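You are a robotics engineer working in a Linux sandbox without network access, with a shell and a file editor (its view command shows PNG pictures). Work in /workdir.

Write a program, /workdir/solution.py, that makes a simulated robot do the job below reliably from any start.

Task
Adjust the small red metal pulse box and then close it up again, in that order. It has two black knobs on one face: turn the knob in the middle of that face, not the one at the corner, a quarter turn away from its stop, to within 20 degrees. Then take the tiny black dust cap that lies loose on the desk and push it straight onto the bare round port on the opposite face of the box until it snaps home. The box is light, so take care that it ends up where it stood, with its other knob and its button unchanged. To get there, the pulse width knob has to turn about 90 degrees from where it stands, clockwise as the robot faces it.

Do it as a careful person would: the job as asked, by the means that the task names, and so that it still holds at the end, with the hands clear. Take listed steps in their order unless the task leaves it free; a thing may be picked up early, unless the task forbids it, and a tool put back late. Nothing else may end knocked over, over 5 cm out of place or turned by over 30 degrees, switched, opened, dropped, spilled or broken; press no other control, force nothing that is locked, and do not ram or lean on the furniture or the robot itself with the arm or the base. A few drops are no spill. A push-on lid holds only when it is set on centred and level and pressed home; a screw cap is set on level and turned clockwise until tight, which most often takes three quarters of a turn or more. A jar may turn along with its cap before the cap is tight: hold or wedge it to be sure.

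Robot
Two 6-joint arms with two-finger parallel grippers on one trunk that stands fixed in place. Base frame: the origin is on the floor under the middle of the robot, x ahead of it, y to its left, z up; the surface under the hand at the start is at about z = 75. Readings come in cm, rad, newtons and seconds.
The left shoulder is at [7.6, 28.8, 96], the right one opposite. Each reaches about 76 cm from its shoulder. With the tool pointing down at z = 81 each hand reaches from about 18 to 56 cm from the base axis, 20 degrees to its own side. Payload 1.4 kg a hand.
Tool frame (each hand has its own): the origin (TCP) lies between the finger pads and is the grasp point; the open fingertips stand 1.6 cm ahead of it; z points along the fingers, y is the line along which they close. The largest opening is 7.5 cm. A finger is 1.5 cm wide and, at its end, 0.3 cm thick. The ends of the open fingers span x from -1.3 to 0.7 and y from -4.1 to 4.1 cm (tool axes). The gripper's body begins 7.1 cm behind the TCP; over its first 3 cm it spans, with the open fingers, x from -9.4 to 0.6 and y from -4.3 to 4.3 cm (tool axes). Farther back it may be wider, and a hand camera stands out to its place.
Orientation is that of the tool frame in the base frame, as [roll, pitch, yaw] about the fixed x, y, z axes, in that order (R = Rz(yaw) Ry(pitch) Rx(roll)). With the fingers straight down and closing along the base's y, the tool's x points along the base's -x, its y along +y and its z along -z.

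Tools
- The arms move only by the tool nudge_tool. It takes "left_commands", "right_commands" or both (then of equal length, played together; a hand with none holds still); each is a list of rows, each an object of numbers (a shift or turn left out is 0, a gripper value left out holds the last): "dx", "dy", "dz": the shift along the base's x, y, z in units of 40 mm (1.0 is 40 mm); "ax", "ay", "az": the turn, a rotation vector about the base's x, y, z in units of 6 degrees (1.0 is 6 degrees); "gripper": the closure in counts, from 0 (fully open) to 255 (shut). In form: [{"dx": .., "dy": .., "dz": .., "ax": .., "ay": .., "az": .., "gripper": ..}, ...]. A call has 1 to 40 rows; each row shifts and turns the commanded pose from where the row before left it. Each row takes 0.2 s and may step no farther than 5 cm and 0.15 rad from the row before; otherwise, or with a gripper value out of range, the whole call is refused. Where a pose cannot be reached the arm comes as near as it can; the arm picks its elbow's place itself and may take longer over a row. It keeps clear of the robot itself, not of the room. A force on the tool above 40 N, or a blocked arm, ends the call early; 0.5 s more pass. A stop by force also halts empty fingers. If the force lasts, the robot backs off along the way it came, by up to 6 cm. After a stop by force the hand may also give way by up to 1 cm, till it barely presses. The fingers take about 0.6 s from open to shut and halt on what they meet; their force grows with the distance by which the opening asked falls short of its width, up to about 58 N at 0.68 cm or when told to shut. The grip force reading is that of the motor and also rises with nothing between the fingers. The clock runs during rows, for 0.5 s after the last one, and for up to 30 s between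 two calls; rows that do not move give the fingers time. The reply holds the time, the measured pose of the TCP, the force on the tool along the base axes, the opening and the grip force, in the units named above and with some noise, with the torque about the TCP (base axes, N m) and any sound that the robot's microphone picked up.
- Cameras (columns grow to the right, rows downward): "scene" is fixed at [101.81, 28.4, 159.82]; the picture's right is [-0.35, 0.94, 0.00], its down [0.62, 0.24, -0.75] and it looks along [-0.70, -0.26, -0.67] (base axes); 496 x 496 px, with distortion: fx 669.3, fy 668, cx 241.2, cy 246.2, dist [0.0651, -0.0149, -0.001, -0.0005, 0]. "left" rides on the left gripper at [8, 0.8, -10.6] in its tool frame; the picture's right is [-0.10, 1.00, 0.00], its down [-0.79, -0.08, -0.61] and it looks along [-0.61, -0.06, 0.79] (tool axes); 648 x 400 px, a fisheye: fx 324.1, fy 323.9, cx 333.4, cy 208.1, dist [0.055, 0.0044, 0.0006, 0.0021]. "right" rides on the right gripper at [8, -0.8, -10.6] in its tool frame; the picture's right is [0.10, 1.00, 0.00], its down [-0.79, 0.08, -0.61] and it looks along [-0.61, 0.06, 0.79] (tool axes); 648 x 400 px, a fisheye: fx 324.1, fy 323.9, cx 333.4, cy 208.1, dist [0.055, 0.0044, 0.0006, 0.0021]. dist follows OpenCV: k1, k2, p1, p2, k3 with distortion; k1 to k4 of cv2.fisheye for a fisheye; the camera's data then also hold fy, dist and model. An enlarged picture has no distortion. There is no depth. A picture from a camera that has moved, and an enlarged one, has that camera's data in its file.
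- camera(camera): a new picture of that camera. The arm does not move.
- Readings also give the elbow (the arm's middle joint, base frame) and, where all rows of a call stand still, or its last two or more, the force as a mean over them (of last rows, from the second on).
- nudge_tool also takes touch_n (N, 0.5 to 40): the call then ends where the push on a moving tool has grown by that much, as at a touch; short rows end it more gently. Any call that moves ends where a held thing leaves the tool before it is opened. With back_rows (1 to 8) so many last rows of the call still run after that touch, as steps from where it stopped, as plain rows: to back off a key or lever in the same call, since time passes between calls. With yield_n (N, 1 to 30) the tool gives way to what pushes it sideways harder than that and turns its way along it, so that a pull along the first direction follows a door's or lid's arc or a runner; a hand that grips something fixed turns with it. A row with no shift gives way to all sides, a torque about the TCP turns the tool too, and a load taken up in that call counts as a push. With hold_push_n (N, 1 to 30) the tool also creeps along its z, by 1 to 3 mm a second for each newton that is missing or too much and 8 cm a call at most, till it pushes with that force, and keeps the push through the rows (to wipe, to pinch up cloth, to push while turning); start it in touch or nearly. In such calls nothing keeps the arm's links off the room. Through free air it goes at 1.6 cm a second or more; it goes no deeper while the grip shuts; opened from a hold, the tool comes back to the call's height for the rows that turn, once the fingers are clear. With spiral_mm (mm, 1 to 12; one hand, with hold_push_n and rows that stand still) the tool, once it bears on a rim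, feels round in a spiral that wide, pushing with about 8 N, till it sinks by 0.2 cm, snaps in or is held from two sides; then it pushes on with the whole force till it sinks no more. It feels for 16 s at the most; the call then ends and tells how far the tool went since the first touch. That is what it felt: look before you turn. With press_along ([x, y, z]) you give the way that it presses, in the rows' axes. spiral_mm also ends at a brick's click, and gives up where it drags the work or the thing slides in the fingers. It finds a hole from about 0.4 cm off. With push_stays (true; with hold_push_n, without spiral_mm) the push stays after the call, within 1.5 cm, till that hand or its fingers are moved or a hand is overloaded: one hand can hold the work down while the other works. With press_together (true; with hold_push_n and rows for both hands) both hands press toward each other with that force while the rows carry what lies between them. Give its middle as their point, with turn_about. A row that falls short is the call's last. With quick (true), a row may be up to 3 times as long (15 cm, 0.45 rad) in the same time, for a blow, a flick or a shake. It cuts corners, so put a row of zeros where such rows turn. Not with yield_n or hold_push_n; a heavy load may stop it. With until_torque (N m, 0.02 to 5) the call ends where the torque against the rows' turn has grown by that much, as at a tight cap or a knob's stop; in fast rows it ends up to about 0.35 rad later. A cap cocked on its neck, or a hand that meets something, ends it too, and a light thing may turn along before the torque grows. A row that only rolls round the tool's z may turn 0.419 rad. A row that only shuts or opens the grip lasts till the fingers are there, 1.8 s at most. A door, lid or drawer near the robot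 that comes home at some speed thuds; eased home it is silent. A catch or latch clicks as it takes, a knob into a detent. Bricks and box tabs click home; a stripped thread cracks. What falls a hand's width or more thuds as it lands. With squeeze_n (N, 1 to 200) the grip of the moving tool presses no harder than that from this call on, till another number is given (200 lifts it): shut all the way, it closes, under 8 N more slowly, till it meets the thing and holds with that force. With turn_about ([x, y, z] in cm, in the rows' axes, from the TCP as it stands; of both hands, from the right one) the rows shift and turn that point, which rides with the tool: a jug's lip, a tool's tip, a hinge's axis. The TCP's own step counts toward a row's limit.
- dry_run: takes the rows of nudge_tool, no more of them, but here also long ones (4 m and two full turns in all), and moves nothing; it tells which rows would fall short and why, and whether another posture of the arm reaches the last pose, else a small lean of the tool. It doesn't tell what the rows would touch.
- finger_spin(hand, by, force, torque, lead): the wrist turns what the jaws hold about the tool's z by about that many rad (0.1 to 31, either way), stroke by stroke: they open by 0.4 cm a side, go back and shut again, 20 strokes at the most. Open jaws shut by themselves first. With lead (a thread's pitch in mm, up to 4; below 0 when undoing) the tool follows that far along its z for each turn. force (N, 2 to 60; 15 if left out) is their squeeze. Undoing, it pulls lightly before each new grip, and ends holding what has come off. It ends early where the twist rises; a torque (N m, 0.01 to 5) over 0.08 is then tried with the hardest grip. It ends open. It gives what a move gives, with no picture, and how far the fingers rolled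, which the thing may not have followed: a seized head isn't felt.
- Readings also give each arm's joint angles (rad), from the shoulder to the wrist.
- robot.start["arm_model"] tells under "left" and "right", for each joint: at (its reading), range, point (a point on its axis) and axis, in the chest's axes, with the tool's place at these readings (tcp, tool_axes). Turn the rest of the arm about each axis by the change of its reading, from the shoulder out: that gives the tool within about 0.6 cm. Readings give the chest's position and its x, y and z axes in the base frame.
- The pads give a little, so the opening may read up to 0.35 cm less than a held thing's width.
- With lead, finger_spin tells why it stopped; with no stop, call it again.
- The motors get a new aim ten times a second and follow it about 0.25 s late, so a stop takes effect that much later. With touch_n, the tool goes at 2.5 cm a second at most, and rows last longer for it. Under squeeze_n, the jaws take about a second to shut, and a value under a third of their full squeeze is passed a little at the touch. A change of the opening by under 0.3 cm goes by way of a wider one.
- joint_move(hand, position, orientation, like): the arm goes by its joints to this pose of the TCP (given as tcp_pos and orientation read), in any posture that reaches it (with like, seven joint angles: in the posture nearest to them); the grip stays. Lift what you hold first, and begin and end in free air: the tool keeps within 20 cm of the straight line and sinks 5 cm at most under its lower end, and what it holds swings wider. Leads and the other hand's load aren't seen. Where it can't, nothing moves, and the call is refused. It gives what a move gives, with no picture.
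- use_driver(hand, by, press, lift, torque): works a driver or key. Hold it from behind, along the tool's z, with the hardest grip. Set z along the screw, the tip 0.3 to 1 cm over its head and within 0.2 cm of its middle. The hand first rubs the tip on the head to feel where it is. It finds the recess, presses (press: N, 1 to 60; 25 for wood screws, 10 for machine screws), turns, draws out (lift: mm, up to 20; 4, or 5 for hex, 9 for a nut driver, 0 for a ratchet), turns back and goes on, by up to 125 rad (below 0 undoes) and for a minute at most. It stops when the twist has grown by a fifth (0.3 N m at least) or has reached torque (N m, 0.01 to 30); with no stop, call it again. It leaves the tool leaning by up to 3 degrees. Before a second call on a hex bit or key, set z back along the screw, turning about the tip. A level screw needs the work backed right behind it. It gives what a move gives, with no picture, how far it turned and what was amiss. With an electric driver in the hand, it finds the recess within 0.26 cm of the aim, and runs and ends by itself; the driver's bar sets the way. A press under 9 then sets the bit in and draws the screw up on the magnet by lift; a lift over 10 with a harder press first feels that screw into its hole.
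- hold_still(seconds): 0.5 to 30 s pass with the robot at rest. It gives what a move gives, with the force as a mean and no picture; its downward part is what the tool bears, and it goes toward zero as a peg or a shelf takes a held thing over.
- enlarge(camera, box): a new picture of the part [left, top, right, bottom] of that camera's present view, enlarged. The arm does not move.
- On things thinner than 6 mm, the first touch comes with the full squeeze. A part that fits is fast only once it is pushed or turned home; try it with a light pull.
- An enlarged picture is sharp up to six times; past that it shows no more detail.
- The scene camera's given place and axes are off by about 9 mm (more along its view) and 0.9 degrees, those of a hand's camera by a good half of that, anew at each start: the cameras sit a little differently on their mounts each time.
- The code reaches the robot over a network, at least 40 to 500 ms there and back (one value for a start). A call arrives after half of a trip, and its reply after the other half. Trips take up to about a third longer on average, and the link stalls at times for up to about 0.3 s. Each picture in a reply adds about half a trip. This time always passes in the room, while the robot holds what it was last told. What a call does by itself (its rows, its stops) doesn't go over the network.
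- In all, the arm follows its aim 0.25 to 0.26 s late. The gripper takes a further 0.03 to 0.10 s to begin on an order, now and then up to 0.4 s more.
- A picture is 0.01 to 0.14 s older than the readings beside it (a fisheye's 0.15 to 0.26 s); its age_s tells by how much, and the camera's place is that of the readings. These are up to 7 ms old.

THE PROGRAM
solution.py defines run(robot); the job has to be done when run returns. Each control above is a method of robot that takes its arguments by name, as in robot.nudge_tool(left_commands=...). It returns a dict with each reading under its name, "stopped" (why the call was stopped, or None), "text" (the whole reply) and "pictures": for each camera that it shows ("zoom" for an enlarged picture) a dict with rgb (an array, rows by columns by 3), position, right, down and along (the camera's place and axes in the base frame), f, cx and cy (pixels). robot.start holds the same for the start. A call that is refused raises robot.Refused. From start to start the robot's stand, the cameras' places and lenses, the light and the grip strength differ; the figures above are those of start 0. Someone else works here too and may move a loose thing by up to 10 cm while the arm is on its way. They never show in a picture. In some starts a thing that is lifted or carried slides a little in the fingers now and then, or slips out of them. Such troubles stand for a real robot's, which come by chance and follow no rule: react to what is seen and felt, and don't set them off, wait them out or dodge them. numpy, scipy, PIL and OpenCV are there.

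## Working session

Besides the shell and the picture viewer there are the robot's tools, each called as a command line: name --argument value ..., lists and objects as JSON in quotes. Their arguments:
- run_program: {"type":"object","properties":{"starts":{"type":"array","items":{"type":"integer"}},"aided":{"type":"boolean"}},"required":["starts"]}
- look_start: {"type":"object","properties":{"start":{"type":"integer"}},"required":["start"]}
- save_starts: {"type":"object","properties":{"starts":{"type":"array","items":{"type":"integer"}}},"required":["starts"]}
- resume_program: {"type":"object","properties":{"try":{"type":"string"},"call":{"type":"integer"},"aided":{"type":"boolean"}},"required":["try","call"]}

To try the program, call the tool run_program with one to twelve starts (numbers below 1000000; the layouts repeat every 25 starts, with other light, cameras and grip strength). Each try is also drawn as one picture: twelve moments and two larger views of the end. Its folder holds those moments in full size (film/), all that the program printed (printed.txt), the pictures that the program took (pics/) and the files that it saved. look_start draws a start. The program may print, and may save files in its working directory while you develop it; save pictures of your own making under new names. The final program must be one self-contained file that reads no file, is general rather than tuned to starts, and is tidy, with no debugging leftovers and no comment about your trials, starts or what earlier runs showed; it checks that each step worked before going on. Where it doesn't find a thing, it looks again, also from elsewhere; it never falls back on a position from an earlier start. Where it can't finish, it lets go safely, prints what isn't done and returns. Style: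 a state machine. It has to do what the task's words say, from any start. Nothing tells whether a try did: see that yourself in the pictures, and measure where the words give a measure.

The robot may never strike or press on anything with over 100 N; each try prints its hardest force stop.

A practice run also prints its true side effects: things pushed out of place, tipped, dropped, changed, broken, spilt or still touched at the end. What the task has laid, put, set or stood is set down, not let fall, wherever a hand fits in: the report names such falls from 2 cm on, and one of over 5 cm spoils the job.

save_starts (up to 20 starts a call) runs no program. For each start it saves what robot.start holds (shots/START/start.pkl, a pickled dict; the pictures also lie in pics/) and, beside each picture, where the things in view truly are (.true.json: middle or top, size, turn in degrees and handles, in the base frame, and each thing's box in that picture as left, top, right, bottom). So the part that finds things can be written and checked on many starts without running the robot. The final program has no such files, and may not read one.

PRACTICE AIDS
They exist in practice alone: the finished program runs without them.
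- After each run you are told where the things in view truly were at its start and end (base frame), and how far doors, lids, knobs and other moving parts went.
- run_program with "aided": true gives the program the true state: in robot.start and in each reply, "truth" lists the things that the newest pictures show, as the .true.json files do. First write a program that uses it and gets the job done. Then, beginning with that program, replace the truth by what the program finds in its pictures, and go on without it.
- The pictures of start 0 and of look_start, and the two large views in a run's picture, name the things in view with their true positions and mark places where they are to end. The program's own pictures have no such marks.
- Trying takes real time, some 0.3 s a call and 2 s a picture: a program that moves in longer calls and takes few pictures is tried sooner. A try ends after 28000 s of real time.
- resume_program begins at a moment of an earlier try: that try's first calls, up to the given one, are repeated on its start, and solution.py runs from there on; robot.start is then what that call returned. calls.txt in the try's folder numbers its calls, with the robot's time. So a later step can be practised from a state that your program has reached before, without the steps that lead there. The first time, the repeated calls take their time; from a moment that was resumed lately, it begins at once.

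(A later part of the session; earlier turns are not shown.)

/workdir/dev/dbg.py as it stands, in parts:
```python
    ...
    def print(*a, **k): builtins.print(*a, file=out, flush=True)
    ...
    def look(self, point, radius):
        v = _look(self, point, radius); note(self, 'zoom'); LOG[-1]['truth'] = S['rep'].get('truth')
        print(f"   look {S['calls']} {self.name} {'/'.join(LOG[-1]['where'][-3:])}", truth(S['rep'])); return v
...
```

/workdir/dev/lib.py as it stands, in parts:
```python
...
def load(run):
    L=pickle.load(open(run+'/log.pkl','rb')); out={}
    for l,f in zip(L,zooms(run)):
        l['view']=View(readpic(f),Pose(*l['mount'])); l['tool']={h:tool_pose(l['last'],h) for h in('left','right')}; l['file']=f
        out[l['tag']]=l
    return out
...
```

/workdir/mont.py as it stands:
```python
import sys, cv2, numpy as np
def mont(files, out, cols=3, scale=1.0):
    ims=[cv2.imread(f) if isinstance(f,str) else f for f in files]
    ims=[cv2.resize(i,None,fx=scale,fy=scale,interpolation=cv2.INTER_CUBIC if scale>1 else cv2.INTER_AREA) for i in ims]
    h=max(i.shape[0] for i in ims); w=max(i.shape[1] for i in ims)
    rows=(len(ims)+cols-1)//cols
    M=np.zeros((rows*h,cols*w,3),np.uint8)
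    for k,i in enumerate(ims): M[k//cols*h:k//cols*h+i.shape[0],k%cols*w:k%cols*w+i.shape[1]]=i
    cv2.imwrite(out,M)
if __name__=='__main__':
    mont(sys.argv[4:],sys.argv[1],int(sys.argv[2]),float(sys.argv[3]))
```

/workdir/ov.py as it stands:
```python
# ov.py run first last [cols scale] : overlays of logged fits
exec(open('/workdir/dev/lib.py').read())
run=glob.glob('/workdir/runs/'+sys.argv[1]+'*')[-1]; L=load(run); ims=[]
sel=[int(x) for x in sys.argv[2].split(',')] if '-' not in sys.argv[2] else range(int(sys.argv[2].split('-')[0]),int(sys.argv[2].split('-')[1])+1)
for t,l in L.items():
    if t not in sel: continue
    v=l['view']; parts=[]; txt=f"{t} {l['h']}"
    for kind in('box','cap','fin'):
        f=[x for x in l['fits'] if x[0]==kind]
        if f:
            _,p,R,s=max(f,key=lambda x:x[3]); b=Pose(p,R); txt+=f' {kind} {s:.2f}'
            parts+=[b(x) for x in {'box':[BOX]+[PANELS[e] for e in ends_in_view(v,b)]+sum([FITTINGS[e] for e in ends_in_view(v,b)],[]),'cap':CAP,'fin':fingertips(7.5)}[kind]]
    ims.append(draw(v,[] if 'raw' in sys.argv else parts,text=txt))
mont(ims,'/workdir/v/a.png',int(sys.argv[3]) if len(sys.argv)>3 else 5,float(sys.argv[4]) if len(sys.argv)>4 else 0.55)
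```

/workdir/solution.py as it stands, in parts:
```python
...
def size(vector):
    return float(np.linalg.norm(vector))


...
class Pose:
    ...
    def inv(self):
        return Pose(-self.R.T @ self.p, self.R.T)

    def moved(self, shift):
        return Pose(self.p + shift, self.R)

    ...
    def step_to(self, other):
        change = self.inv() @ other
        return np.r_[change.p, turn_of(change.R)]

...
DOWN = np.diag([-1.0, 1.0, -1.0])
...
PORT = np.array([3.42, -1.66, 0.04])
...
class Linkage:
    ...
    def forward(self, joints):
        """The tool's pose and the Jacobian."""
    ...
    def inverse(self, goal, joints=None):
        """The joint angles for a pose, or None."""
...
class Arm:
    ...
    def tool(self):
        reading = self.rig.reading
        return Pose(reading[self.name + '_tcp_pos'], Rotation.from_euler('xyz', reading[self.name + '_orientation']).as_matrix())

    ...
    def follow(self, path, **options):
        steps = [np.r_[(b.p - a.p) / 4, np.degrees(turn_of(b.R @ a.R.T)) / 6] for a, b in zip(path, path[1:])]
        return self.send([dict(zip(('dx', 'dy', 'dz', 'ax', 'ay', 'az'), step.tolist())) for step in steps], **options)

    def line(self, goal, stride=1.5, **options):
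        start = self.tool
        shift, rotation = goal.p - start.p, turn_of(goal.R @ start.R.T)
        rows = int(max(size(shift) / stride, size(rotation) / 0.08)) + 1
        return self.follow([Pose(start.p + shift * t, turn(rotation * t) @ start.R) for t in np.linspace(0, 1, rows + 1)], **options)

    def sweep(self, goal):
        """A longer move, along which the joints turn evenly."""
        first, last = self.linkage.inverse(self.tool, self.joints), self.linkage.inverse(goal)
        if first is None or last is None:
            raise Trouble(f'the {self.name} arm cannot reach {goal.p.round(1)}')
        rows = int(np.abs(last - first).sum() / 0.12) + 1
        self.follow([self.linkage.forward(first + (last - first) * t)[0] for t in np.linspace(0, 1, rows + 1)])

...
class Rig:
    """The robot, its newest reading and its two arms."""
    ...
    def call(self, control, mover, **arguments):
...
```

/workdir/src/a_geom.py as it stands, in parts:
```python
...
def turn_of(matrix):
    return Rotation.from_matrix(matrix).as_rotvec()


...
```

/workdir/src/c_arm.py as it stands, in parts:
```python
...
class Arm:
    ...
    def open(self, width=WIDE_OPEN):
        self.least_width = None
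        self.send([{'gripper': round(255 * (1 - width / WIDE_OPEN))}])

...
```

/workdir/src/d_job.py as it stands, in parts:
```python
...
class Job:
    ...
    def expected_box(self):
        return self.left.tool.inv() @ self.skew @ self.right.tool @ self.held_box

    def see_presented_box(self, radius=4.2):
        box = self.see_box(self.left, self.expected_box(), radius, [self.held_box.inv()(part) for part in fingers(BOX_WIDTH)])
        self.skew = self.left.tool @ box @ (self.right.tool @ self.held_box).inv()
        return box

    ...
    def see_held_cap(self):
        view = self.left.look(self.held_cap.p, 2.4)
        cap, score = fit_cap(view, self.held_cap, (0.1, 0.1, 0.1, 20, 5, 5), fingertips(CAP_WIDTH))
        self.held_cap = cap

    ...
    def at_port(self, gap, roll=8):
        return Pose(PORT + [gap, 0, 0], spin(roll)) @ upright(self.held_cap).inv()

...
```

```bash
cd /workdir && cat > an2.py <<'E'
exec(open('/workdir/dev/lib.py').read())
np.set_printoptions(precision=2,suppress=True,linewidth=200)
out=pickle.load(open(sys.argv[1],'rb'))
for i,(tag,cmd,p,R,q,F,M,t) in enumerate(out):
    if tag in('port','cap'): p0,R0,q0=p,R,q; c=np.zeros(6)
    c=c+cmd
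    if int(sys.argv[2])<=i<int(sys.argv[3]):
        print(f'{tag:5s}', 'cmd',(c[:3]*10).round().astype(int),round(c[4],1),'mm',((p-p0)*10).round(1),'deg',np.degrees(turn_of(R@R0.T)).round(1),'dq',((q-q0)*1000).round().astype(int),'F',np.round(F).astype(int))
E
python an2.py runs/012_start4/x1.pkl 0 106
```

```text
port  cmd [0 0 0] 0.0 mm [0. 0. 0.] deg [0. 0. 0.] dq [0 0 0 0 0 0] F [ 2 -2  0]
zero  cmd [0 0 0] 0.0 mm [ 0.   0.2 -0.2] deg [0. 0. 0.] dq [0 0 0 0 0 0] F [ 0 -1  0]
zero  cmd [0 0 0] 0.0 mm [-0.1  0.3 -0.3] deg [0. 0. 0.] dq [0 0 0 0 0 0] F [ 0 -1  1]
zero  cmd [0 0 0] 0.0 mm [-0.1  0.3 -0.4] deg [0. 0. 0.] dq [0 0 0 0 0 0] F [ 0 -1  2]
zero  cmd [0 0 0] 0.0 mm [-0.1  0.3 -0.4] deg [0. 0. 0.] dq [0 0 2 0 0 0] F [ 1 -1  2]
zero  cmd [0 0 0] 0.0 mm [-0.1  0.4 -0.5] deg [0. 0. 0.] dq [0 0 2 0 0 0] F [0 0 1]
zero  cmd [0 0 0] 0.0 mm [-0.2  0.3 -0.3] deg [0. 0. 0.] dq [-2  0  2  0  0  0] F [-1  0  2]
hold  cmd [0 0 0] 0.0 mm [-0.2  0.4 -0.4] deg [ 0.1  0.  -0. ] dq [-2  0  2  0  0  0] F [0 0 2]
hold  cmd [0 0 0] 0.0 mm [-0.2  0.5 -0.5] deg [ 0.1  0.  -0. ] dq [-2  0  2  0  0  0] F [0 0 2]
hold  cmd [0 0 0] 0.0 mm [-0.3  0.5 -0.6] deg [ 0.1  0.  -0. ] dq [-2  0  2  0  0  0] F [0 0 1]
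lin2  cmd [0 0 1] 0.0 mm [-0.6  0.2 -0.5] deg [ 0.1  0.  -0.1] dq [0 0 2 0 0 0] F [0 0 2]
lin2  cmd [0 0 2] 0.0 mm [-0.4  0.4 -0.6] deg [ 0.1  0.  -0. ] dq [0 0 2 2 0 0] F [-1  0  0]
lin2  cmd [0 0 3] 0.0 mm [-0.5  0.7 -0.8] deg [ 0.2  0.2 -0.1] dq [-2  0  2  4  0  0] F [ 0 -1  1]
lin2  cmd [0 0 4] 0.0 mm [-0.7  0.8 -1.1] deg [0.2 0.3 0. ] dq [0 0 2 6 0 0] F [ 0  0 -1]
lin2  cmd [0 0 5] 0.0 mm [-1.1  1.  -1.5] deg [ 0.3  0.3 -0.1] dq [0 0 2 9 0 0] F [ 0  0 -2]
lin2  cmd [0 0 6] 0.0 mm [-1.8  1.1 -2. ] deg [ 0.5  0.6 -0.1] dq [ 0 -2  2 14  0  0] F [ 1 -1 -2]
lin2  cmd [0 0 7] 0.0 mm [-1.4  1.4 -0.9] deg [ 0.4  0.5 -0. ] dq [-2 -5  2 14  0  0] F [ 1 -2 -3]
lin2  cmd [0 0 8] 0.0 mm [-1.4  2.   0.9] deg [0.5 0.5 0. ] dq [ -2 -12   4  25  -1  -2] F [ 1 -3 -5]
lin2  cmd [0 0 7] 0.0 mm [-2.4  1.7  0.1] deg [ 0.5  0.6 -0.1] dq [  0 -12   4  25   0  -2] F [ 2 -2 -1]
lin2  cmd [0 0 6] 0.0 mm [-2.5  1.7  0. ] deg [ 0.5  0.6 -0.1] dq [  0 -12   4  25   0  -2] F [ 2 -2 -1]
lin2  cmd [0 0 5] 0.0 mm [-2.7  1.4  0. ] deg [ 0.5  0.6 -0.1] dq [  0 -10   4  25   0  -2] F [1 0 0]
lin2  cmd [0 0 4] 0.0 mm [-2.2  1.9  0. ] deg [ 0.5  0.6 -0.1] dq [ -2 -10   4  23   0  -2] F [ 1 -1  0]
lin2  cmd [0 0 3] 0.0 mm [-1.9  1.6  0.7] deg [ 0.4  0.5 -0. ] dq [  0 -10   4  20   0  -2] F [ 0 -2  0]
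lin2  cmd [0 0 2] 0.0 mm [-1.   0.7  1.7] deg [ 0.2  0.2 -0.1] dq [  0 -10   4   9   0  -2] F [-1  0  3]
lin2  cmd [0 0 1] 0.0 mm [-1.   0.9  1.8] deg [0. 0. 0.] dq [  0 -10   7   6   0  -2] F [1 0 2]
lin2  cmd [0 0 0] 0.0 mm [-1.6  0.7 -0.1] deg [ 0.1  0.  -0.1] dq [ 0 -3  7  2  0 -2] F [0 0 3]
lin2  cmd [ 0  0 -1] 0.0 mm [-1.2  1.  -0.1] deg [ 0.1  0.  -0. ] dq [ 0 -3  7  2  0 -2] F [0 1 2]
lin2  cmd [ 0  0 -2] 0.0 mm [-1.4  1.8 -2.6] deg [ 0.3  0.2 -0.1] dq [-2  2  7  0  0 -2] F [-1  0  3]
lin2  cmd [ 0  0 -3] 0.0 mm [-1.3  2.  -4.2] deg [0.3 0.2 0.1] dq [-2  5  7 -1  0 -4] F [-1  1  2]
lin2  cmd [ 0  0 -4] 0.0 mm [-1.4  1.8 -5.2] deg [ 0.3  0.2 -0.1] dq [-2 11  7 -8  0 -2] F [-1  0  3]
lin2  cmd [ 0  0 -3] 0.0 mm [-1.3  1.9 -5. ] deg [0.2 0.2 0. ] dq [-2  9  7 -6  0 -4] F [0 0 1]
lin2  cmd [ 0  0 -2] 0.0 mm [-1.3  1.9 -5. ] deg [0.2 0.2 0. ] dq [-2  9  7 -6  0 -4] F [ 0 -1  0]
lin2  cmd [ 0  0 -1] 0.0 mm [-1.3  2.  -4.9] deg [0.2 0.2 0. ] dq [-2  9  7 -6  0 -4] F [ 2 -1  1]
lin2  cmd [0 0 0] 0.0 mm [-1.7  1.5 -4.8] deg [0.2 0.3 0. ] dq [-2  9  7 -6  0 -2] F [ 0 -2 -2]
lin0  cmd [1 0 0] 0.0 mm [-1.7  2.5 -5.6] deg [0.4 0.4 0. ] dq [-2  9  7  0 -1 -4] F [-1  0 -3]
lin0  cmd [2 0 0] 0.0 mm [-1.6  2.  -5.4] deg [ 0.4  0.4 -0.1] dq [-2  9  5 -1  0 -4] F [-2  1  0]
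lin0  cmd [3 0 0] 0.0 mm [-0.5  1.7 -4.6] deg [ 0.4  0.4 -0. ] dq [-2  9  0  4  0 -4] F [-3  1  0]
lin0  cmd [4 0 0] 0.0 mm [ 0.   1.7 -4.5] deg [0.4 0.3 0.1] dq [-4  9 -2  6 -1 -5] F [-3  1  0]
lin0  cmd [5 0 0] 0.0 mm [ 1.8  0.6 -3. ] deg [0.3 0.2 0.1] dq [-4  9 -8  9 -1 -5] F [-3  1  1]
lin0  cmd [6 0 0] 0.0 mm [ 2.3  1.6 -3.2] deg [0.4 0.3 0.1] dq [-7  9 -8 13 -3 -7] F [-2  1  1]
lin0  cmd [7 0 0] 0.0 mm [ 4.   1.1 -2.1] deg [0.2 0.  0.1] dq [ -7  11 -15  16  -3  -9] F [-6  3  3]
lin0  cmd [8 0 0] 0.0 mm [ 5.4  1.6 -1.8] deg [0.2 0.  0. ] dq [-11  11 -19  21  -7 -12] F [-4  1  2]
lin0  cmd [7 0 0] 0.0 mm [ 5.3  1.4 -1.7] deg [0.2 0.  0. ] dq [-11  11 -19  21  -5 -11] F [-3  1  1]
lin0  cmd [6 0 0] 0.0 mm [ 5.1  1.2 -1.6] deg [0.2 0.  0. ] dq [-11  11 -19  20  -5 -11] F [-1  0  0]
lin0  cmd [5 0 0] 0.0 mm [ 5.1  1.4 -1.6] deg [0.2 0.  0. ] dq [-11  11 -17  20  -7 -11] F [0 0 0]
lin0  cmd [4 0 0] 0.0 mm [ 4.   1.7 -2.5] deg [0.2 0.1 0. ] dq [ -9   9 -15  20  -7 -11] F [1 0 1]
lin0  cmd [3 0 0] 0.0 mm [ 2.5  1.9 -3. ] deg [ 0.4  0.3 -0.1] dq [ -9   9 -12  20  -7 -11] F [ 2 -2  0]
lin0  cmd [2 0 0] 0.0 mm [ 2.5  1.9 -3.2] deg [ 0.4  0.3 -0.1] dq [ -9   9 -12  20  -7 -11] F [ 2 -1 -1]
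lin0  cmd [1 0 0] 0.0 mm [ 1.6  1.9 -3.7] deg [ 0.4  0.3 -0.1] dq [ -7   9  -7  16  -5 -11] F [ 1 -1 -1]
lin0  cmd [0 0 0] 0.0 mm [ 0.   2.6 -4.5] deg [ 0.4  0.4 -0.2] dq [ -5   9  -2   9  -5 -11] F [2 0 1]
lin0  cmd [-1  0  0] 0.0 mm [-0.4  2.4 -4.4] deg [ 0.3  0.3 -0.2] dq [-5  9  2  4 -5 -9] F [2 0 0]
lin0  cmd [-2  0  0] 0.0 mm [-2.7  2.8 -5.7] deg [ 0.4  0.4 -0.3] dq [-4  9  9 -1 -5 -7] F [2 0 0]
lin0  cmd [-3  0  0] 0.0 mm [-4.1  2.7 -6.5] deg [ 0.4  0.5 -0.4] dq [-2  9 12 -5 -5 -7] F [ 3 -1 -2]
lin0  cmd [-4  0  0] 0.0 mm [-5.3  2.8 -7.3] deg [ 0.4  0.5 -0.4] dq [  0   9  18 -10  -3  -5] F [ 2  0 -1]
lin0  cmd [-3  0  0] 0.0 mm [-5.3  2.9 -7.4] deg [ 0.4  0.5 -0.4] dq [  0   9  18 -10  -5  -5] F [ 0  0 -1]
lin0  cmd [-2  0  0] 0.0 mm [-4.6  3.5 -7.4] deg [ 0.4  0.5 -0.2] dq [-2  9 18 -8 -5 -5] F [-1  0 -3]
lin0  cmd [-1  0  0] 0.0 mm [-4.7  3.5 -7.5] deg [ 0.4  0.6 -0.3] dq [-2  9 18 -8 -5 -5] F [ 0  0 -1]
lin0  cmd [0 0 0] 0.0 mm [-3.3  2.8 -6.3] deg [ 0.4  0.4 -0.2] dq [-2  9 12 -8 -5 -5] F [-2  1  0]
lin1  cmd [0 1 0] 0.0 mm [-3.   3.3 -6.1] deg [ 0.3  0.5 -0.1] dq [-4  9 12 -6 -5 -5] F [-1  0  0]
lin1  cmd [0 2 0] 0.0 mm [-2.8  3.5 -6.1] deg [ 0.4  0.4 -0.1] dq [-4  9 12 -6 -5 -5] F [ 1  0 -1]
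lin1  cmd [0 3 0] 0.0 mm [-2.8  3.5 -6.1] deg [ 0.4  0.4 -0.1] dq [-4  9 12 -6 -5 -5] F [-1 -1  0]
lin1  cmd [0 4 0] 0.0 mm [-2.3  3.8 -6. ] deg [ 0.4  0.4 -0.1] dq [-5  9 12 -6 -5 -7] F [ 0 -1 -2]
lin1  cmd [0 5 0] 0.0 mm [-2.3  3.9 -6. ] deg [ 0.4  0.4 -0.1] dq [-5  9 12 -6 -5 -7] F [ 0 -2 -1]
lin1  cmd [0 6 0] 0.0 mm [-2.2  6.  -7.2] deg [0.4 0.4 0.1] dq [ -9   9  18  -5  -5 -11] F [ 1 -2 -2]
lin1  cmd [0 7 0] 0.0 mm [-2.5  6.7 -8. ] deg [0.5 0.5 0.1] dq [-11   9  19  -5  -5 -11] F [ 1 -2 -2]
lin1  cmd [0 8 0] 0.0 mm [-1.7  7.9 -7.8] deg [0.5 0.5 0.1] dq [-14   7  19  -3  -8 -14] F [ 2 -3 -2]
lin1  cmd [0 7 0] 0.0 mm [-2.4  7.2 -8.1] deg [0.5 0.5 0. ] dq [-12   9  19  -3  -8 -12] F [ 1 -1 -2]
lin1  cmd [0 6 0] 0.0 mm [-2.4  7.2 -8.1] deg [0.5 0.5 0. ] dq [-12   9  19  -3  -8 -14] F [ 2 -1 -1]
lin1  cmd [0 5 0] 0.0 mm [-3.   6.6 -8.1] deg [ 0.5  0.5 -0.1] dq [-11   7  19  -5  -8 -12] F [ 1  0 -2]
lin1  cmd [0 4 0] 0.0 mm [-3.1  6.6 -8.1] deg [ 0.5  0.5 -0.1] dq [-11   7  19  -5  -8 -12] F [ 1  0 -2]
lin1  cmd [0 3 0] 0.0 mm [-3.7  6.1 -8.2] deg [ 0.5  0.5 -0.1] dq [ -9   9  19  -5  -7 -12] F [0 1 0]
lin1  cmd [0 2 0] 0.0 mm [-3.8  6.  -8.2] deg [ 0.4  0.6 -0.1] dq [ -7   9  19  -5  -8 -11] F [-2  0  0]
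lin1  cmd [0 1 0] 0.0 mm [-4.3  5.4 -8. ] deg [ 0.4  0.6 -0.2] dq [ -7   9  19  -5  -7 -11] F [-1  1  0]
lin1  cmd [0 0 0] 0.0 mm [-4.3  4.4 -7.3] deg [ 0.4  0.6 -0.3] dq [-4  7 18 -5 -7 -9] F [-1  0 -1]
lin1  cmd [ 0 -1  0] 0.0 mm [-4.3  2.9 -6.6] deg [ 0.4  0.5 -0.3] dq [-2  9 14 -5 -5 -7] F [-1  1  0]
lin1  cmd [ 0 -2  0] 0.0 mm [-2.6  2.  -4.7] deg [ 0.2  0.2 -0.4] dq [-2  9  9 -5 -5 -7] F [-1  2  0]
lin1  cmd [ 0 -3  0] 0.0 mm [-3.8  0.6 -4.9] deg [ 0.3  0.3 -0.3] dq [ 2  9  9 -5 -3 -4] F [-1  0  0]
lin1  cmd [ 0 -4  0] 0.0 mm [-3.7  0.6 -4.9] deg [ 0.3  0.3 -0.3] dq [ 2  9  9 -5 -3 -4] F [-1  1  1]
lin1  cmd [ 0 -3  0] 0.0 mm [-2.7  0.1 -3.8] deg [ 0.1  0.3 -0.3] dq [ 2  7  5 -5 -3 -4] F [-1  2 -1]
lin1  cmd [ 0 -2  0] 0.0 mm [-2.4  0.4 -4. ] deg [ 0.2  0.3 -0.4] dq [ 2  9  5 -5 -3 -4] F [-2  1  0]
lin1  cmd [ 0 -1  0] 0.0 mm [-1.8  1.  -4.2] deg [ 0.1  0.2 -0.2] dq [ 0  9  5 -3 -3 -4] F [0 0 0]
lin1  cmd [0 0 0] 0.0 mm [-1.7  1.  -4.2] deg [ 0.1  0.2 -0.2] dq [ 0  9  5 -3 -3 -4] F [0 0 0]
rot   cmd [0 0 0] 0.3 mm [-1.7  1.  -4.2] deg [ 0.1  0.2 -0.2] dq [ 0  9  5 -3 -3 -4] F [0 0 0]
rot   cmd [0 0 0] 0.6 mm [-2.9  1.9 -5.7] deg [ 0.6  0.7 -0.2] dq [-2  9  4  9 -3 -4] F [-1  0 -1]
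rot   cmd [0 0 0] 0.9 mm [-2.9  1.9 -5.7] deg [ 0.6  0.7 -0.2] dq [-2  9  4  9 -3 -4] F [-2  1 -1]
rot   cmd [0 0 0] 1.2 mm [-3.1  1.7 -5.5] deg [ 0.5  0.8 -0.3] dq [ 0  9  4  9 -5 -2] F [1 0 0]
rot   cmd [0 0 0] 1.5 mm [-2.6  2.4 -5.8] deg [ 0.5  1.1 -0.1] dq [-4  9  4  9 -7  3] F [-4  3  1]
rot   cmd [0 0 0] 1.8 mm [-3.3  2.2 -5.4] deg [ 0.4  1.8 -0.1] dq [ -4   9   2  11 -12  12] F [-2  1  1]
rot   cmd [0 0 0] 2.1 mm [-3.2  2.2 -5.3] deg [ 0.4  1.8 -0.1] dq [ -4   9   2  11 -12  12] F [-2  0  0]
rot   cmd [0 0 0] 2.4 mm [-3.2  2.2 -5.4] deg [ 0.4  1.8 -0.1] dq [ -4   9   2  11 -12  14] F [-2  1  0]
rot   cmd [0 0 0] 2.1 mm [-3.2  2.2 -5.3] deg [ 0.4  1.8 -0.1] dq [ -4   9   2  11 -12  14] F [-3  1  0]
rot   cmd [0 0 0] 1.8 mm [-3.1  2.2 -5.3] deg [ 0.4  1.8 -0.1] dq [ -4   9   0  11 -12  14] F [-2  1 -1]
rot   cmd [0 0 0] 1.5 mm [-3.3  2.1 -5.4] deg [ 0.4  1.8 -0.1] dq [ -4   9   0  13 -12  14] F [-2  1  0]
rot   cmd [0 0 0] 1.2 mm [-2.7  2.  -5. ] deg [ 0.2  1.6 -0.1] dq [ -4   9   0   7 -12  10] F [-1  0  0]
rot   cmd [0 0 0] 0.9 mm [-2.7  2.  -5. ] deg [ 0.2  1.6 -0.1] dq [ -4   9   0   7 -12  10] F [0 0 0]
rot   cmd [0 0 0] 0.6 mm [-2.4  1.3 -4.1] deg [ 0.2  1.  -0.3] dq [ -2   7   0   6 -10   3] F [-1  0 -2]
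rot   cmd [0 0 0] 0.3 mm [-2.   1.7 -4.3] deg [ 0.2  1.  -0.2] dq [ -4   9   0   6 -12   3] F [ 0  1 -1]
rot   cmd [0 0 0] -0.0 mm [-1.5  1.  -3.6] deg [ 0.   0.3 -0.4] dq [ -4   9   2  -1 -10  -4] F [ 1 -1  1]
rot   cmd [0 0 0] -0.3 mm [-1.9  0.5 -3.7] deg [ 0.   0.3 -0.4] dq [-2  9  2 -1 -8 -4] F [1 0 0]
rot   cmd [0 0 0] -0.6 mm [-1.1  0.8 -3.6] deg [ 0.2 -0.4 -0.6] dq [ -2   9   2   0  -5 -18] F [ 0  0 -1]
rot   cmd [0 0 0] -0.9 mm [-1.5  0.5 -3.8] deg [ 0.2 -0.4 -0.6] dq [  0   9   4   0  -3 -18] F [ 2  0 -1]
rot   cmd [0 0 0] -1.2 mm [-1.3  1.8 -4.9] deg [ 0.3 -0.6 -0.1] dq [  0   9  11 -10   4 -18] F [-1  2  2]
rot   cmd [0 0 0] -0.9 mm [-1.2  1.9 -4.9] deg [ 0.3 -0.6 -0.1] dq [  0   9  11 -10   4 -16] F [0 1 1]
rot   cmd [0 0 0] -0.6 mm [-1.4  1.7 -4.8] deg [ 0.3 -0.6 -0.2] dq [  0   9  11 -10   4 -18] F [ 1 -1  0]
rot   cmd [0 0 0] -0.3 mm [-1.1  2.3 -4.9] deg [ 0.3 -0.5 -0.1] dq [ -2   9  11 -10   2 -12] F [0 0 1]
rot   cmd [0 0 0] -0.0 mm [-0.7  2.6 -4.5] deg [ 0.3 -0.5 -0.1] dq [ -4   7  11  -8   2 -14] F [ 2 -2 -2]
```

```bash
cd /workdir
cat > dev/x2.py <<'E'


def run(robot):
    import pickle
    rig = Rig(robot); L = rig.left; out = []
    rig.right.sweep(Pose([30, -30, 95], DOWN))
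    rng = np.random.default_rng(0)
    def arrive(goal, way, least, back, rows, rest):
        q = L.linkage.inverse(L.tool, L.joints); g = L.linkage.inverse(goal, q)
        run_up = g - L.linkage.inverse(goal.moved(-back * way), g)
        run_up = np.sign(run_up) * np.maximum(np.abs(run_up), least)
        path = [q + (g - run_up - q) * t for t in np.linspace(0, 1, 3)] + [g - run_up] + [g - run_up * t for t in np.linspace(1, 0, rows + 1)[1:]] + [g] * rest
        L.follow([L.linkage.forward(x)[0] for x in path])
    for name, q, ax in (('port', [36, 36, 124, -32, 38, -84], [0.34, 0, 0.94]), ('cap', [28, 53, 66, 39, 97, 28], [0.34, 0, 0.94])):
        base = L.linkage.forward(np.radians(q))[0]; L.sweep(base); way = base.R @ ax
        for cfg in ((0.0, 1.5, 4, 1), (0.03, 1.0, 2, 1), (0.03, 1.0, 4, 1), (0.03, 1.0, 10, 1), (0.045, 1.0, 5, 1)):
            for rep in range(3):
                goal = base.moved(rng.normal(0, 0.3, 3))
                for it in range(4):
                    arrive(goal, way, *cfg); out.append((name, cfg, it, goal.step_to(L.tool)))
                p = L.tool
                rig.call('hold_still', L, seconds=1.5); out.append((name, cfg, 4, p.step_to(L.tool)))
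                p = L.tool
                L.follow([p.moved(way * t) for t in np.linspace(0, 0.8, 5)]); out.append((name, cfg, 5, p.moved(way * ((L.tool.p - p.p) @ way)).step_to(L.tool)))
    pickle.dump(out, open('x2.pkl', 'wb'))
E
cat src/[a-c]_*.py dev/x2.py > solution.py
```

```text
(no output)
```

run_program --starts '[4,6]' --aided true

```text
start 4: the program ran to its end; ended at 441 s after 185 calls; force stops 0; side effects: none; picture: runs/013_start4/film.png
truly, at the start (base frame, cm): pulse width knob middle [35.8, -13.0, 76.2], turned to 0.0 degrees (shut 0.0, open 270.0); pulse box fibre port middle [41.3, -14.8, 76.2], turned 90.0 degrees; green plug middle [44.0, 0.9, 75.3], turned -143.0 degrees; gate transformer board middle [37.9, -5.7, 76.4], turned -5.0 degrees; transformer wire middle [42.6, -3.5, 75.3]; transformer wire middle [42.8, -3.6, 75.3]; driver dust cap middle [46.0, -3.8, 75.8], turned -89.0 degrees; pulse rate knob middle [35.9, -11.4, 76.2], turned to 0.0 degrees (shut 0.0, open 270.0); pulse box dust cap middle [52.0, 5.0, 75.5], turned 180.0 degrees; driver board middle [49.5, -4.0, 76.0], turned 1.0 degrees; red pulse box middle [38.5, -13.1, 76.1], turned 0.0 degrees; 4A gate lead plug middle [54.8, -4.7, 75.3], turned 160.0 degrees; 3A gate lead plug middle [55.3, -6.0, 75.3], turned 137.0 degrees; 2A gate lead plug middle [57.3, -6.3, 75.3], turned -38.0 degrees; 1A gate lead plug middle [57.1, -8.0, 75.3], turned 155.0 degrees; audio jack plug middle [57.9, -8.5, 76.0], turned -5.0 degrees
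truly, at the end (base frame, cm): pulse width knob middle [35.8, -13.0, 76.2], turned to 0.0 degrees (shut 0.0, open 270.0); pulse box fibre port middle [41.3, -14.8, 76.2], turned 90.0 degrees; pulse box dust cap middle [52.0, 5.0, 75.5], turned 180.0 degrees; driver board middle [49.5, -4.0, 76.0], turned 1.0 degrees; 4A gate lead plug middle [54.8, -4.7, 75.3], turned 160.0 degrees; green plug middle [44.0, 0.9, 75.3], turned -143.0 degrees; 3A gate lead plug middle [55.3, -6.0, 75.3], turned 137.0 degrees; driver dust cap middle [46.0, -3.8, 75.8], turned -89.0 degrees; 2A gate lead plug middle [57.3, -6.3, 75.3], turned -38.0 degrees; number 4 gate lead middle [64.0, -2.3, 75.2]; driver power lead middle [64.2, -2.2, 75.2]; 1A gate lead plug middle [57.1, -8.0, 75.3], turned 155.0 degrees; transformer wire middle [42.8, -3.6, 75.3]; transformer wire middle [42.6, -3.5, 75.3]; number 2 gate lead middle [64.1, -3.4, 75.3]; audio jack plug middle [57.9, -8.5, 76.0], turned -5.0 degrees
truly, parts that move: pulse width knob turns from 0 (shut) to 270 (open) degrees: 0 at the start, 0 to 0 on the way, 0 at the end; pulse rate knob turns from 0 (shut) to 270 (open) degrees: 0 at the start, 0 to 0 on the way, 0 at the end

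start 6: the program ran to its end; ended at 483 s after 185 calls; force stops 0; side effects: none; picture: runs/013_start6/film.png
truly, at the start (base frame, cm): pulse width knob middle [30.8, -8.0, 76.2], turned to 0.0 degrees (shut 0.0, open 270.0); pulse box fibre port middle [36.3, -9.8, 76.2], turned 90.0 degrees; green plug middle [39.0, 5.9, 75.3], turned -143.0 degrees; gate transformer board middle [32.9, -0.7, 76.4], turned -5.0 degrees; transformer wire middle [37.6, 1.5, 75.3]; transformer wire middle [37.8, 1.4, 75.3]; driver dust cap middle [41.0, 1.2, 75.8], turned -89.0 degrees; pulse box dust cap middle [47.0, 10.0, 75.5], turned 180.0 degrees; driver board middle [44.5, 1.0, 76.0], turned 1.0 degrees; pulse rate knob middle [30.9, -6.4, 76.2], turned to 0.0 degrees (shut 0.0, open 270.0); red pulse box middle [33.5, -8.1, 76.1], turned 0.0 degrees; pulse box power button middle [36.0, -8.5, 76.2], slid to -0.0 (shut 0.0, open 0.2); number 4 gate lead middle [59.0, 2.7, 75.2]; driver power lead middle [59.2, 2.8, 75.2]; number 2 gate lead middle [59.1, 1.6, 75.3]; number 3 gate lead middle [59.6, 1.1, 75.3]
truly, at the end (base frame, cm): pulse width knob middle [30.8, -8.0, 76.2], turned to 0.0 degrees (shut 0.0, open 270.0); pulse box fibre port middle [36.3, -9.8, 76.2], turned 90.0 degrees; number 4 gate lead middle [59.0, 2.7, 75.2]; driver power lead middle [59.2, 2.8, 75.2]; number 2 gate lead middle [59.1, 1.6, 75.3]; pulse box dust cap middle [47.0, 10.0, 75.5], turned 180.0 degrees; number 3 gate lead middle [59.6, 1.1, 75.3]; audio jack plug middle [52.9, -3.5, 76.0], turned -5.0 degrees; white phono plug middle [54.5, -3.5, 75.9], turned -26.0 degrees; number 1 gate lead middle [60.0, 0.8, 75.2]; driver board middle [44.5, 1.0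, 76.0], turned 1.0 degrees; driver dust cap middle [41.0, 1.2, 75.8], turned -89.0 degrees; orange fibre lead middle [56.6, -7.8, 75.4]; green plug middle [39.0, 5.9, 75.3], turned -143.0 degrees; transformer wire middle [37.8, 1.4, 75.3]; transformer wire middle [37.6, 1.5, 75.3]
truly, parts that move: pulse width knob turns from 0 (shut) to 270 (open) degrees: 0 at the start, 0 to 0 on the way, 0 at the end; pulse rate knob turns from 0 (shut) to 270 (open) degrees: 0 at the start, 0 to 0 on the way, 0 at the end; pulse box power button slides from 0 (shut) to 2 (open) mm: -0 at the start, -0 to -0 on the way, -0 at the end
```

```bash
cd /workdir && cat > an3.py <<'E'
import pickle,numpy as np,glob,sys
np.set_printoptions(precision=1,suppress=True,linewidth=200)
for f in sorted(glob.glob('runs/'+sys.argv[1]+'*/x2.pkl')):
    out=pickle.load(open(f,'rb')); print(f)
    keys=[]
    for o in out:
        if o[:2] not in keys: keys.append(o[:2])
    for k in keys:
        s=''
        for it in sorted({o[2] for o in out}):
            E=np.array([o[3] for o in out if o[:2]==k and o[2]==it])
            s+=f'  {it}: {np.sqrt((E[:,:3]**2).sum(1).mean())*10:4.1f}mm {np.degrees(np.sqrt((E[:,3:]**2).sum(1).mean())):.1f}d'
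        print(f'{k[0]:5s}{str(k[1]):22s}',s)
E
python an3.py 013
```

```text
runs/013_start4/x2.pkl
port (0.0, 1.5, 4, 1)         0:  2.8mm 0.3d  1:  1.5mm 0.3d  2:  1.6mm 0.3d  3:  1.5mm 0.1d  4:  0.2mm 0.0d  5:  0.8mm 0.2d
port (0.03, 1.0, 2, 1)        0:  3.8mm 0.5d  1:  3.4mm 0.3d  2:  1.9mm 0.3d  3:  2.0mm 0.4d  4:  0.1mm 0.0d  5:  2.4mm 0.4d
port (0.03, 1.0, 4, 1)        0:  2.1mm 0.3d  1:  1.8mm 0.4d  2:  2.0mm 0.3d  3:  2.0mm 0.3d  4:  0.1mm 0.0d  5:  0.8mm 0.1d
port (0.03, 1.0, 10, 1)       0:  1.3mm 0.2d  1:  2.3mm 0.2d  2:  1.8mm 0.3d  3:  1.8mm 0.2d  4:  0.2mm 0.1d  5:  1.3mm 0.4d
port (0.045, 1.0, 5, 1)       0:  1.1mm 0.4d  1:  1.8mm 0.4d  2:  1.5mm 0.3d  3:  1.4mm 0.2d  4:  0.1mm 0.1d  5:  1.5mm 0.1d
cap  (0.0, 1.5, 4, 1)         0:  3.1mm 0.4d  1:  3.0mm 0.4d  2:  3.1mm 0.6d  3:  1.7mm 0.2d  4:  0.2mm 0.0d  5:  1.2mm 0.4d
cap  (0.03, 1.0, 2, 1)        0:  4.5mm 0.4d  1:  5.0mm 0.5d  2:  3.7mm 0.5d  3:  3.5mm 0.3d  4:  0.2mm 0.1d  5:  1.6mm 0.2d
cap  (0.03, 1.0, 4, 1)        0:  2.1mm 0.3d  1:  2.0mm 0.3d  2:  3.6mm 0.4d  3:  2.8mm 0.2d  4:  0.2mm 0.1d  5:  1.4mm 0.2d
cap  (0.03, 1.0, 10, 1)       0:  3.4mm 0.5d  1:  2.7mm 0.6d  2:  1.5mm 0.4d  3:  2.0mm 0.4d  4:  0.2mm 0.1d  5:  1.6mm 0.3d
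cap  (0.045, 1.0, 5, 1)       0:  2.7mm 0.5d  1:  3.2mm 0.5d  2:  2.8mm 0.5d  3:  2.5mm 0.5d  4:  0.8mm 0.1d  5:  1.1mm 0.1d
runs/013_start6/x2.pkl
port (0.0, 1.5, 4, 1)         0:  4.1mm 0.7d  1:  1.2mm 0.3d  2:  1.8mm 0.4d  3:  1.5mm 0.4d  4:  0.1mm 0.1d  5:  0.7mm 0.2d
port (0.03, 1.0, 2, 1)        0:  0.9mm 0.3d  1:  1.3mm 0.2d  2:  1.4mm 0.3d  3:  1.7mm 0.3d  4:  0.2mm 0.0d  5:  1.4mm 0.2d
port (0.03, 1.0, 4, 1)        0:  1.0mm 0.4d  1:  1.3mm 0.3d  2:  0.9mm 0.3d  3:  0.8mm 0.3d  4:  0.2mm 0.1d  5:  0.8mm 0.2d
port (0.03, 1.0, 10, 1)       0:  1.5mm 0.3d  1:  1.7mm 0.4d  2:  1.5mm 0.4d  3:  1.3mm 0.2d  4:  0.6mm 0.1d  5:  0.8mm 0.1d
port (0.045, 1.0, 5, 1)       0:  0.9mm 0.2d  1:  1.1mm 0.2d  2:  1.4mm 0.2d  3:  1.4mm 0.2d  4:  0.2mm 0.0d  5:  1.5mm 0.1d
cap  (0.0, 1.5, 4, 1)         0:  4.4mm 0.8d  1:  1.9mm 0.3d  2:  3.2mm 0.3d  3:  2.2mm 0.2d  4:  0.2mm 0.0d  5:  2.6mm 0.7d
cap  (0.03, 1.0, 2, 1)        0:  3.7mm 0.5d  1:  3.1mm 0.5d  2:  2.1mm 0.3d  3:  1.8mm 0.4d  4:  0.3mm 0.1d  5:  1.2mm 0.4d
cap  (0.03, 1.0, 4, 1)        0:  2.4mm 0.4d  1:  1.5mm 0.3d  2:  2.8mm 0.5d  3:  1.7mm 0.3d  4:  0.2mm 0.1d  5:  1.4mm 0.2d
cap  (0.03, 1.0, 10, 1)       0:  2.9mm 0.4d  1:  1.7mm 0.3d  2:  0.9mm 0.2d  3:  2.7mm 0.3d  4:  0.3mm 0.1d  5:  1.5mm 0.3d
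cap  (0.045, 1.0, 5, 1)       0:  1.5mm 0.5d  1:  2.4mm 0.3d  2:  3.1mm 0.3d  3:  1.9mm 0.2d  4:  0.3mm 0.1d  5:  0.7mm 0.2d
```

```bash
cd /workdir
sed -n '268,282p' runs/011_start4/calls.txt | cut -c1-200; python ov.py 011_start4 273,274,277,279,280,282,283,285,286,294,296,297 6 0.5 raw
```

```text
268 344.1 s nudge_tool
269 344.6 s enlarge
270 346.3 s nudge_tool
271 347.3 s nudge_tool
272 348.2 s nudge_tool
273 348.8 s enlarge
274 350.1 s enlarge
275 351.9 s nudge_tool
276 352.5 s enlarge
277 353.7 s enlarge
278 355.5 s nudge_tool
279 356.1 s enlarge
280 357.3 s enlarge
281 359.2 s nudge_tool
282 359.8 s enlarge
```

View /workdir/v/a.png

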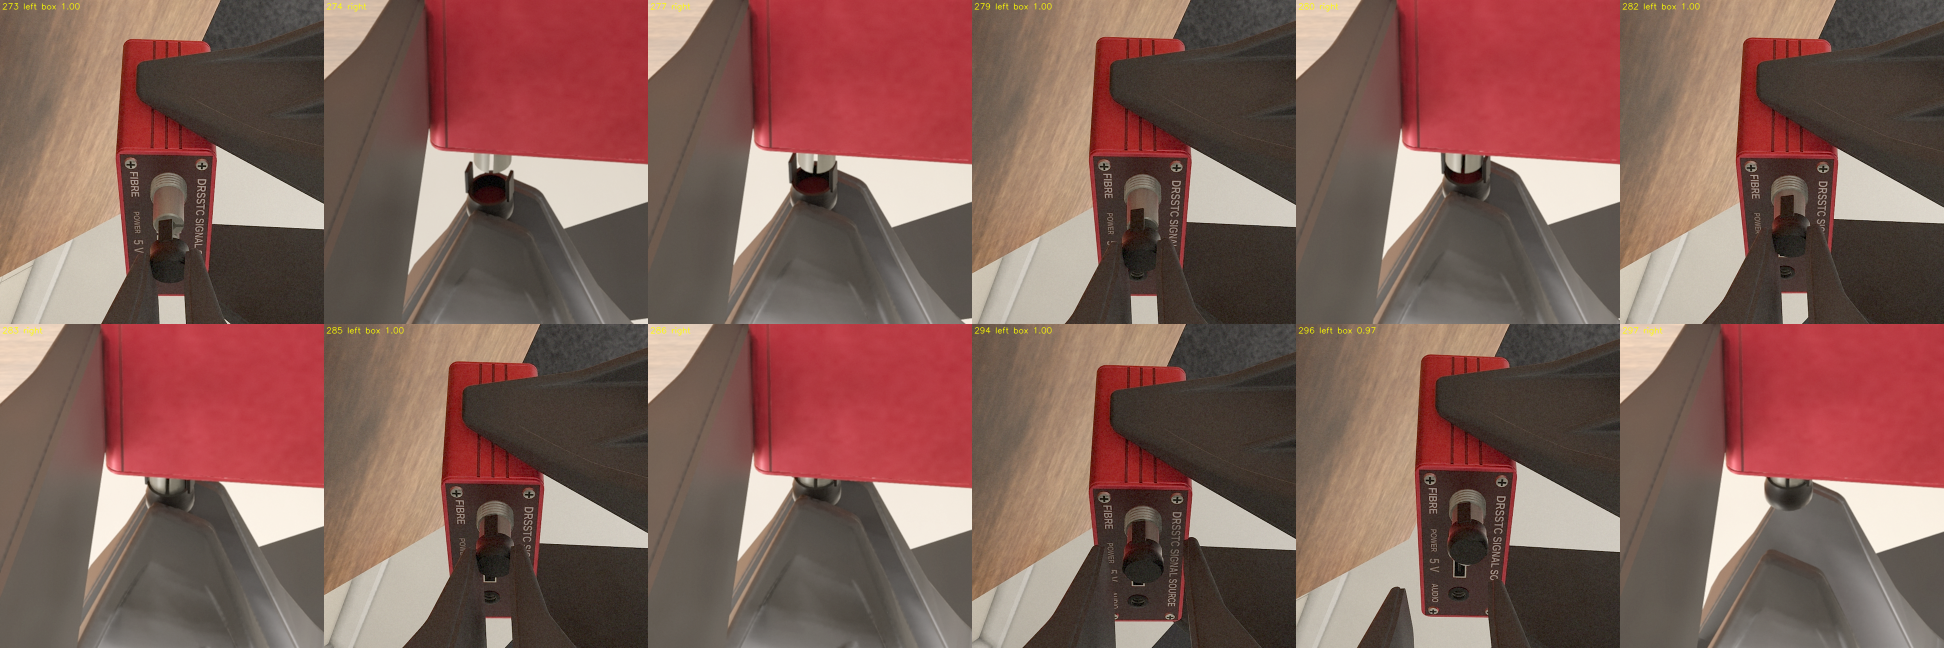

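```bash
cd /workdir && cat > mkx.py <<'E'
# mkx.py run call expfile : solution = src + dbg + state at that call + experiment
import sys,pickle,base64,glob
run=glob.glob('/workdir/runs/'+sys.argv[1])[0]; call=int(sys.argv[2])
L=[l for l in pickle.load(open(run+'/log.pkl','rb')) if l['tag']<=call]
st={}
for l in L:
    st[l['h']+'_mount']=l['mount']
    for k in('box','cap'):
        f=[x for x in l['fits'] if x[0]==k]
        if f: st[l['h']+'_'+k]=max(f,key=lambda x:x[3])[1:3]
s=pickle.load(open(f"/workdir/shots/{int(run.split('start')[-1])}/start.pkl",'rb'))
for p in s['pictures'].values(): p['rgb']=p['rgb'].shape
st['start']=s
src=''.join(open(f).read() for f in sorted(glob.glob('/workdir/src/[a-d]_*.py')))
src+=f'''
def restore(robot):
    import pickle,base64
    st=pickle.loads(base64.b64decode({base64.b64encode(pickle.dumps(st))!r}))
    for p in st['start']['pictures'].values(): p['rgb']=np.zeros(p['rgb'],'u1')
    now=robot.start
    class R:
        start=st['start']
        def __getattr__(s,k): return getattr(robot,k)
    job=Job(R()); job.rig.call('hold_still',job.left,seconds=0.5)
    job.left.mount,job.right.mount=Pose(*st['left_mount']),Pose(*st['right_mount'])
    job.held_box=Pose(*st['right_box'])
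    if 'left_cap' in st: job.held_cap=Pose(*st['left_cap'])
    job.skew=job.left.tool@Pose(*st['left_box'])@(job.right.tool@job.held_box).inv()
    return job
'''+open(sys.argv[3]).read()+open('/workdir/dev/dbg.py').read()
open('/workdir/solution.py','w').write(src)
E
cat > dev/x3.py <<'E'
def run(robot):
    job = restore(robot); left = job.left
    port = np.array([3.45, -1.61, 0.05])
    def cap_now(): return job.expected_box().inv() @ job.held_cap
    def report(tag):
        job.see_presented_box(); job.see_held_cap(); print('R', tag, (cap_now().p - port).round(2), job.held_cap)
    for off in ([0.15, 0], [0, 0.15], [0, 0.3], [-0.3, 0]):
        goal = job.at_port(0.2).moved(np.r_[0, off] + port - PORT)
        left.line(left.tool @ job.expected_box() @ goal.moved([0.5, 0, 0]))
        job.see_presented_box()
        for k in range(25):
            miss = goal.p - job.expected_box().inv().p
            if size(miss[1:]) < 0.05 and abs(miss[0]) < 0.15: break
            left.line(left.tool.moved(left.tool.R @ job.expected_box().R @ miss * 0.7))
        report(f'aim {off} after {k}')
        way = left.tool.R @ -job.held_cap.R[:, 0]
        for k in range(7):
            left.line(left.tool.moved(0.3 * way), 0.15)
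            print('R   push', (cap_now().p - port).round(2), 'snap' if 'snap' in job.rig.reading['text'] else '', np.round((left.tool.R @ job.expected_box().R).T @ job.rig.reading['left_ft_force']))
            if 'snap' in job.rig.reading['text']: break
        report('pushed'); job.right.look(job.held_box(PORT), 2)
        for k in range(7):
            left.line(left.tool.moved(-0.5 * way), 0.15)
            print('R   pull', (cap_now().p - port).round(2), left.width, np.round((left.tool.R @ job.expected_box().R).T @ job.rig.reading['left_ft_force']))
            if cap_now().p[0] > port[0] + 0.3: break
        report('pulled')
        if left.width < 0.3: return
E
python mkx.py 011_start4 273 dev/x3.py; wc solution.py
```

```text
  931  5047 51670 solution.py
```

resume_program --try "011_start4" --call 273 --aided true

```text
start 4: the program ran to its end; ended at 496 s after 130 calls; force stops 0; side effects: interrupter was pushed out of place; interrupter is still touched; pulse cap is still touched; picture: runs/014_start4/film.png
truly, at the start (base frame, cm): pulse width knob middle [35.8, -13.0, 76.2], turned to 0.0 degrees (shut 0.0, open 270.0); pulse box fibre port middle [41.3, -14.8, 76.2], turned 90.0 degrees; green plug middle [44.0, 0.9, 75.3], turned -143.0 degrees; gate transformer board middle [37.9, -5.7, 76.4], turned -5.0 degrees; transformer wire middle [42.6, -3.5, 75.3]; transformer wire middle [42.8, -3.6, 75.3]; driver dust cap middle [46.0, -3.8, 75.8], turned -89.0 degrees; pulse rate knob middle [35.9, -11.4, 76.2], turned to 0.0 degrees (shut 0.0, open 270.0); pulse box dust cap middle [52.0, 5.0, 75.5], turned 180.0 degrees; driver board middle [49.5, -4.0, 76.0], turned 1.0 degrees; red pulse box middle [38.5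, -13.1, 76.1], turned 0.0 degrees; 4A gate lead plug middle [54.8, -4.7, 75.3], turned 160.0 degrees; 3A gate lead plug middle [55.3, -6.0, 75.3], turned 137.0 degrees; 2A gate lead plug middle [57.3, -6.3, 75.3], turned -38.0 degrees; 1A gate lead plug middle [57.1, -8.0, 75.3], turned 155.0 degrees; audio jack plug middle [57.9, -8.5, 76.0], turned -5.0 degrees
truly, at the end (base frame, cm): pulse width knob middle [39.5, -15.5, 78.5], turned to 90.0 degrees (shut 0.0, open 270.0); pulse box fibre port middle [39.6, -10.4, 81.1], turned -154.0 degrees; red pulse box middle [38.9, -13.3, 79.9], turned 107.0 degrees; pulse box dust cap middle [39.9, -8.7, 81.7], turned 36.0 degrees; pulse rate knob middle [38.1, -16.2, 78.8], turned to 0.0 degrees (shut 0.0, open 270.0); gate transformer board middle [37.9, -5.7, 76.4], turned -5.0 degrees; transformer wire middle [42.6, -3.5, 75.3]; transformer wire middle [42.8, -3.6, 75.3]; driver dust cap middle [46.0, -3.8, 75.8], turned -89.0 degrees; green plug middle [44.0, 0.9, 75.3], turned -143.0 degrees; driver board middle [49.5, -4.0, 76.0], turned 1.0 degrees; 4A gate lead plug middle [54.8, -4.7, 75.3], turned 160.0 degrees; 3A gate lead plug middle [55.3, -6.0, 75.3], turned 137.0 degrees; 1A gate lead plug middle [57.1, -8.0, 75.3], turned 155.0 degrees; 2A gate lead plug middle [57.3, -6.3, 75.3], turned -38.0 degrees; audio jack plug middle [57.9, -8.5, 76.0], turned -5.0 degrees
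truly, parts that move: pulse width knob turns from 0 (shut) to 270 (open) degrees: 0 at the start, 0 to 98.2 on the way, 90 at the end; pulse rate knob turns from 0 (shut) to 270 (open) degrees: 0 at the start, 0 to 0 on the way, 0 at the end; pulse box power button slides from 0 (shut) to 2 (open) mm: -0 at the start, -0 to -0 on the way, -0 at the end
```

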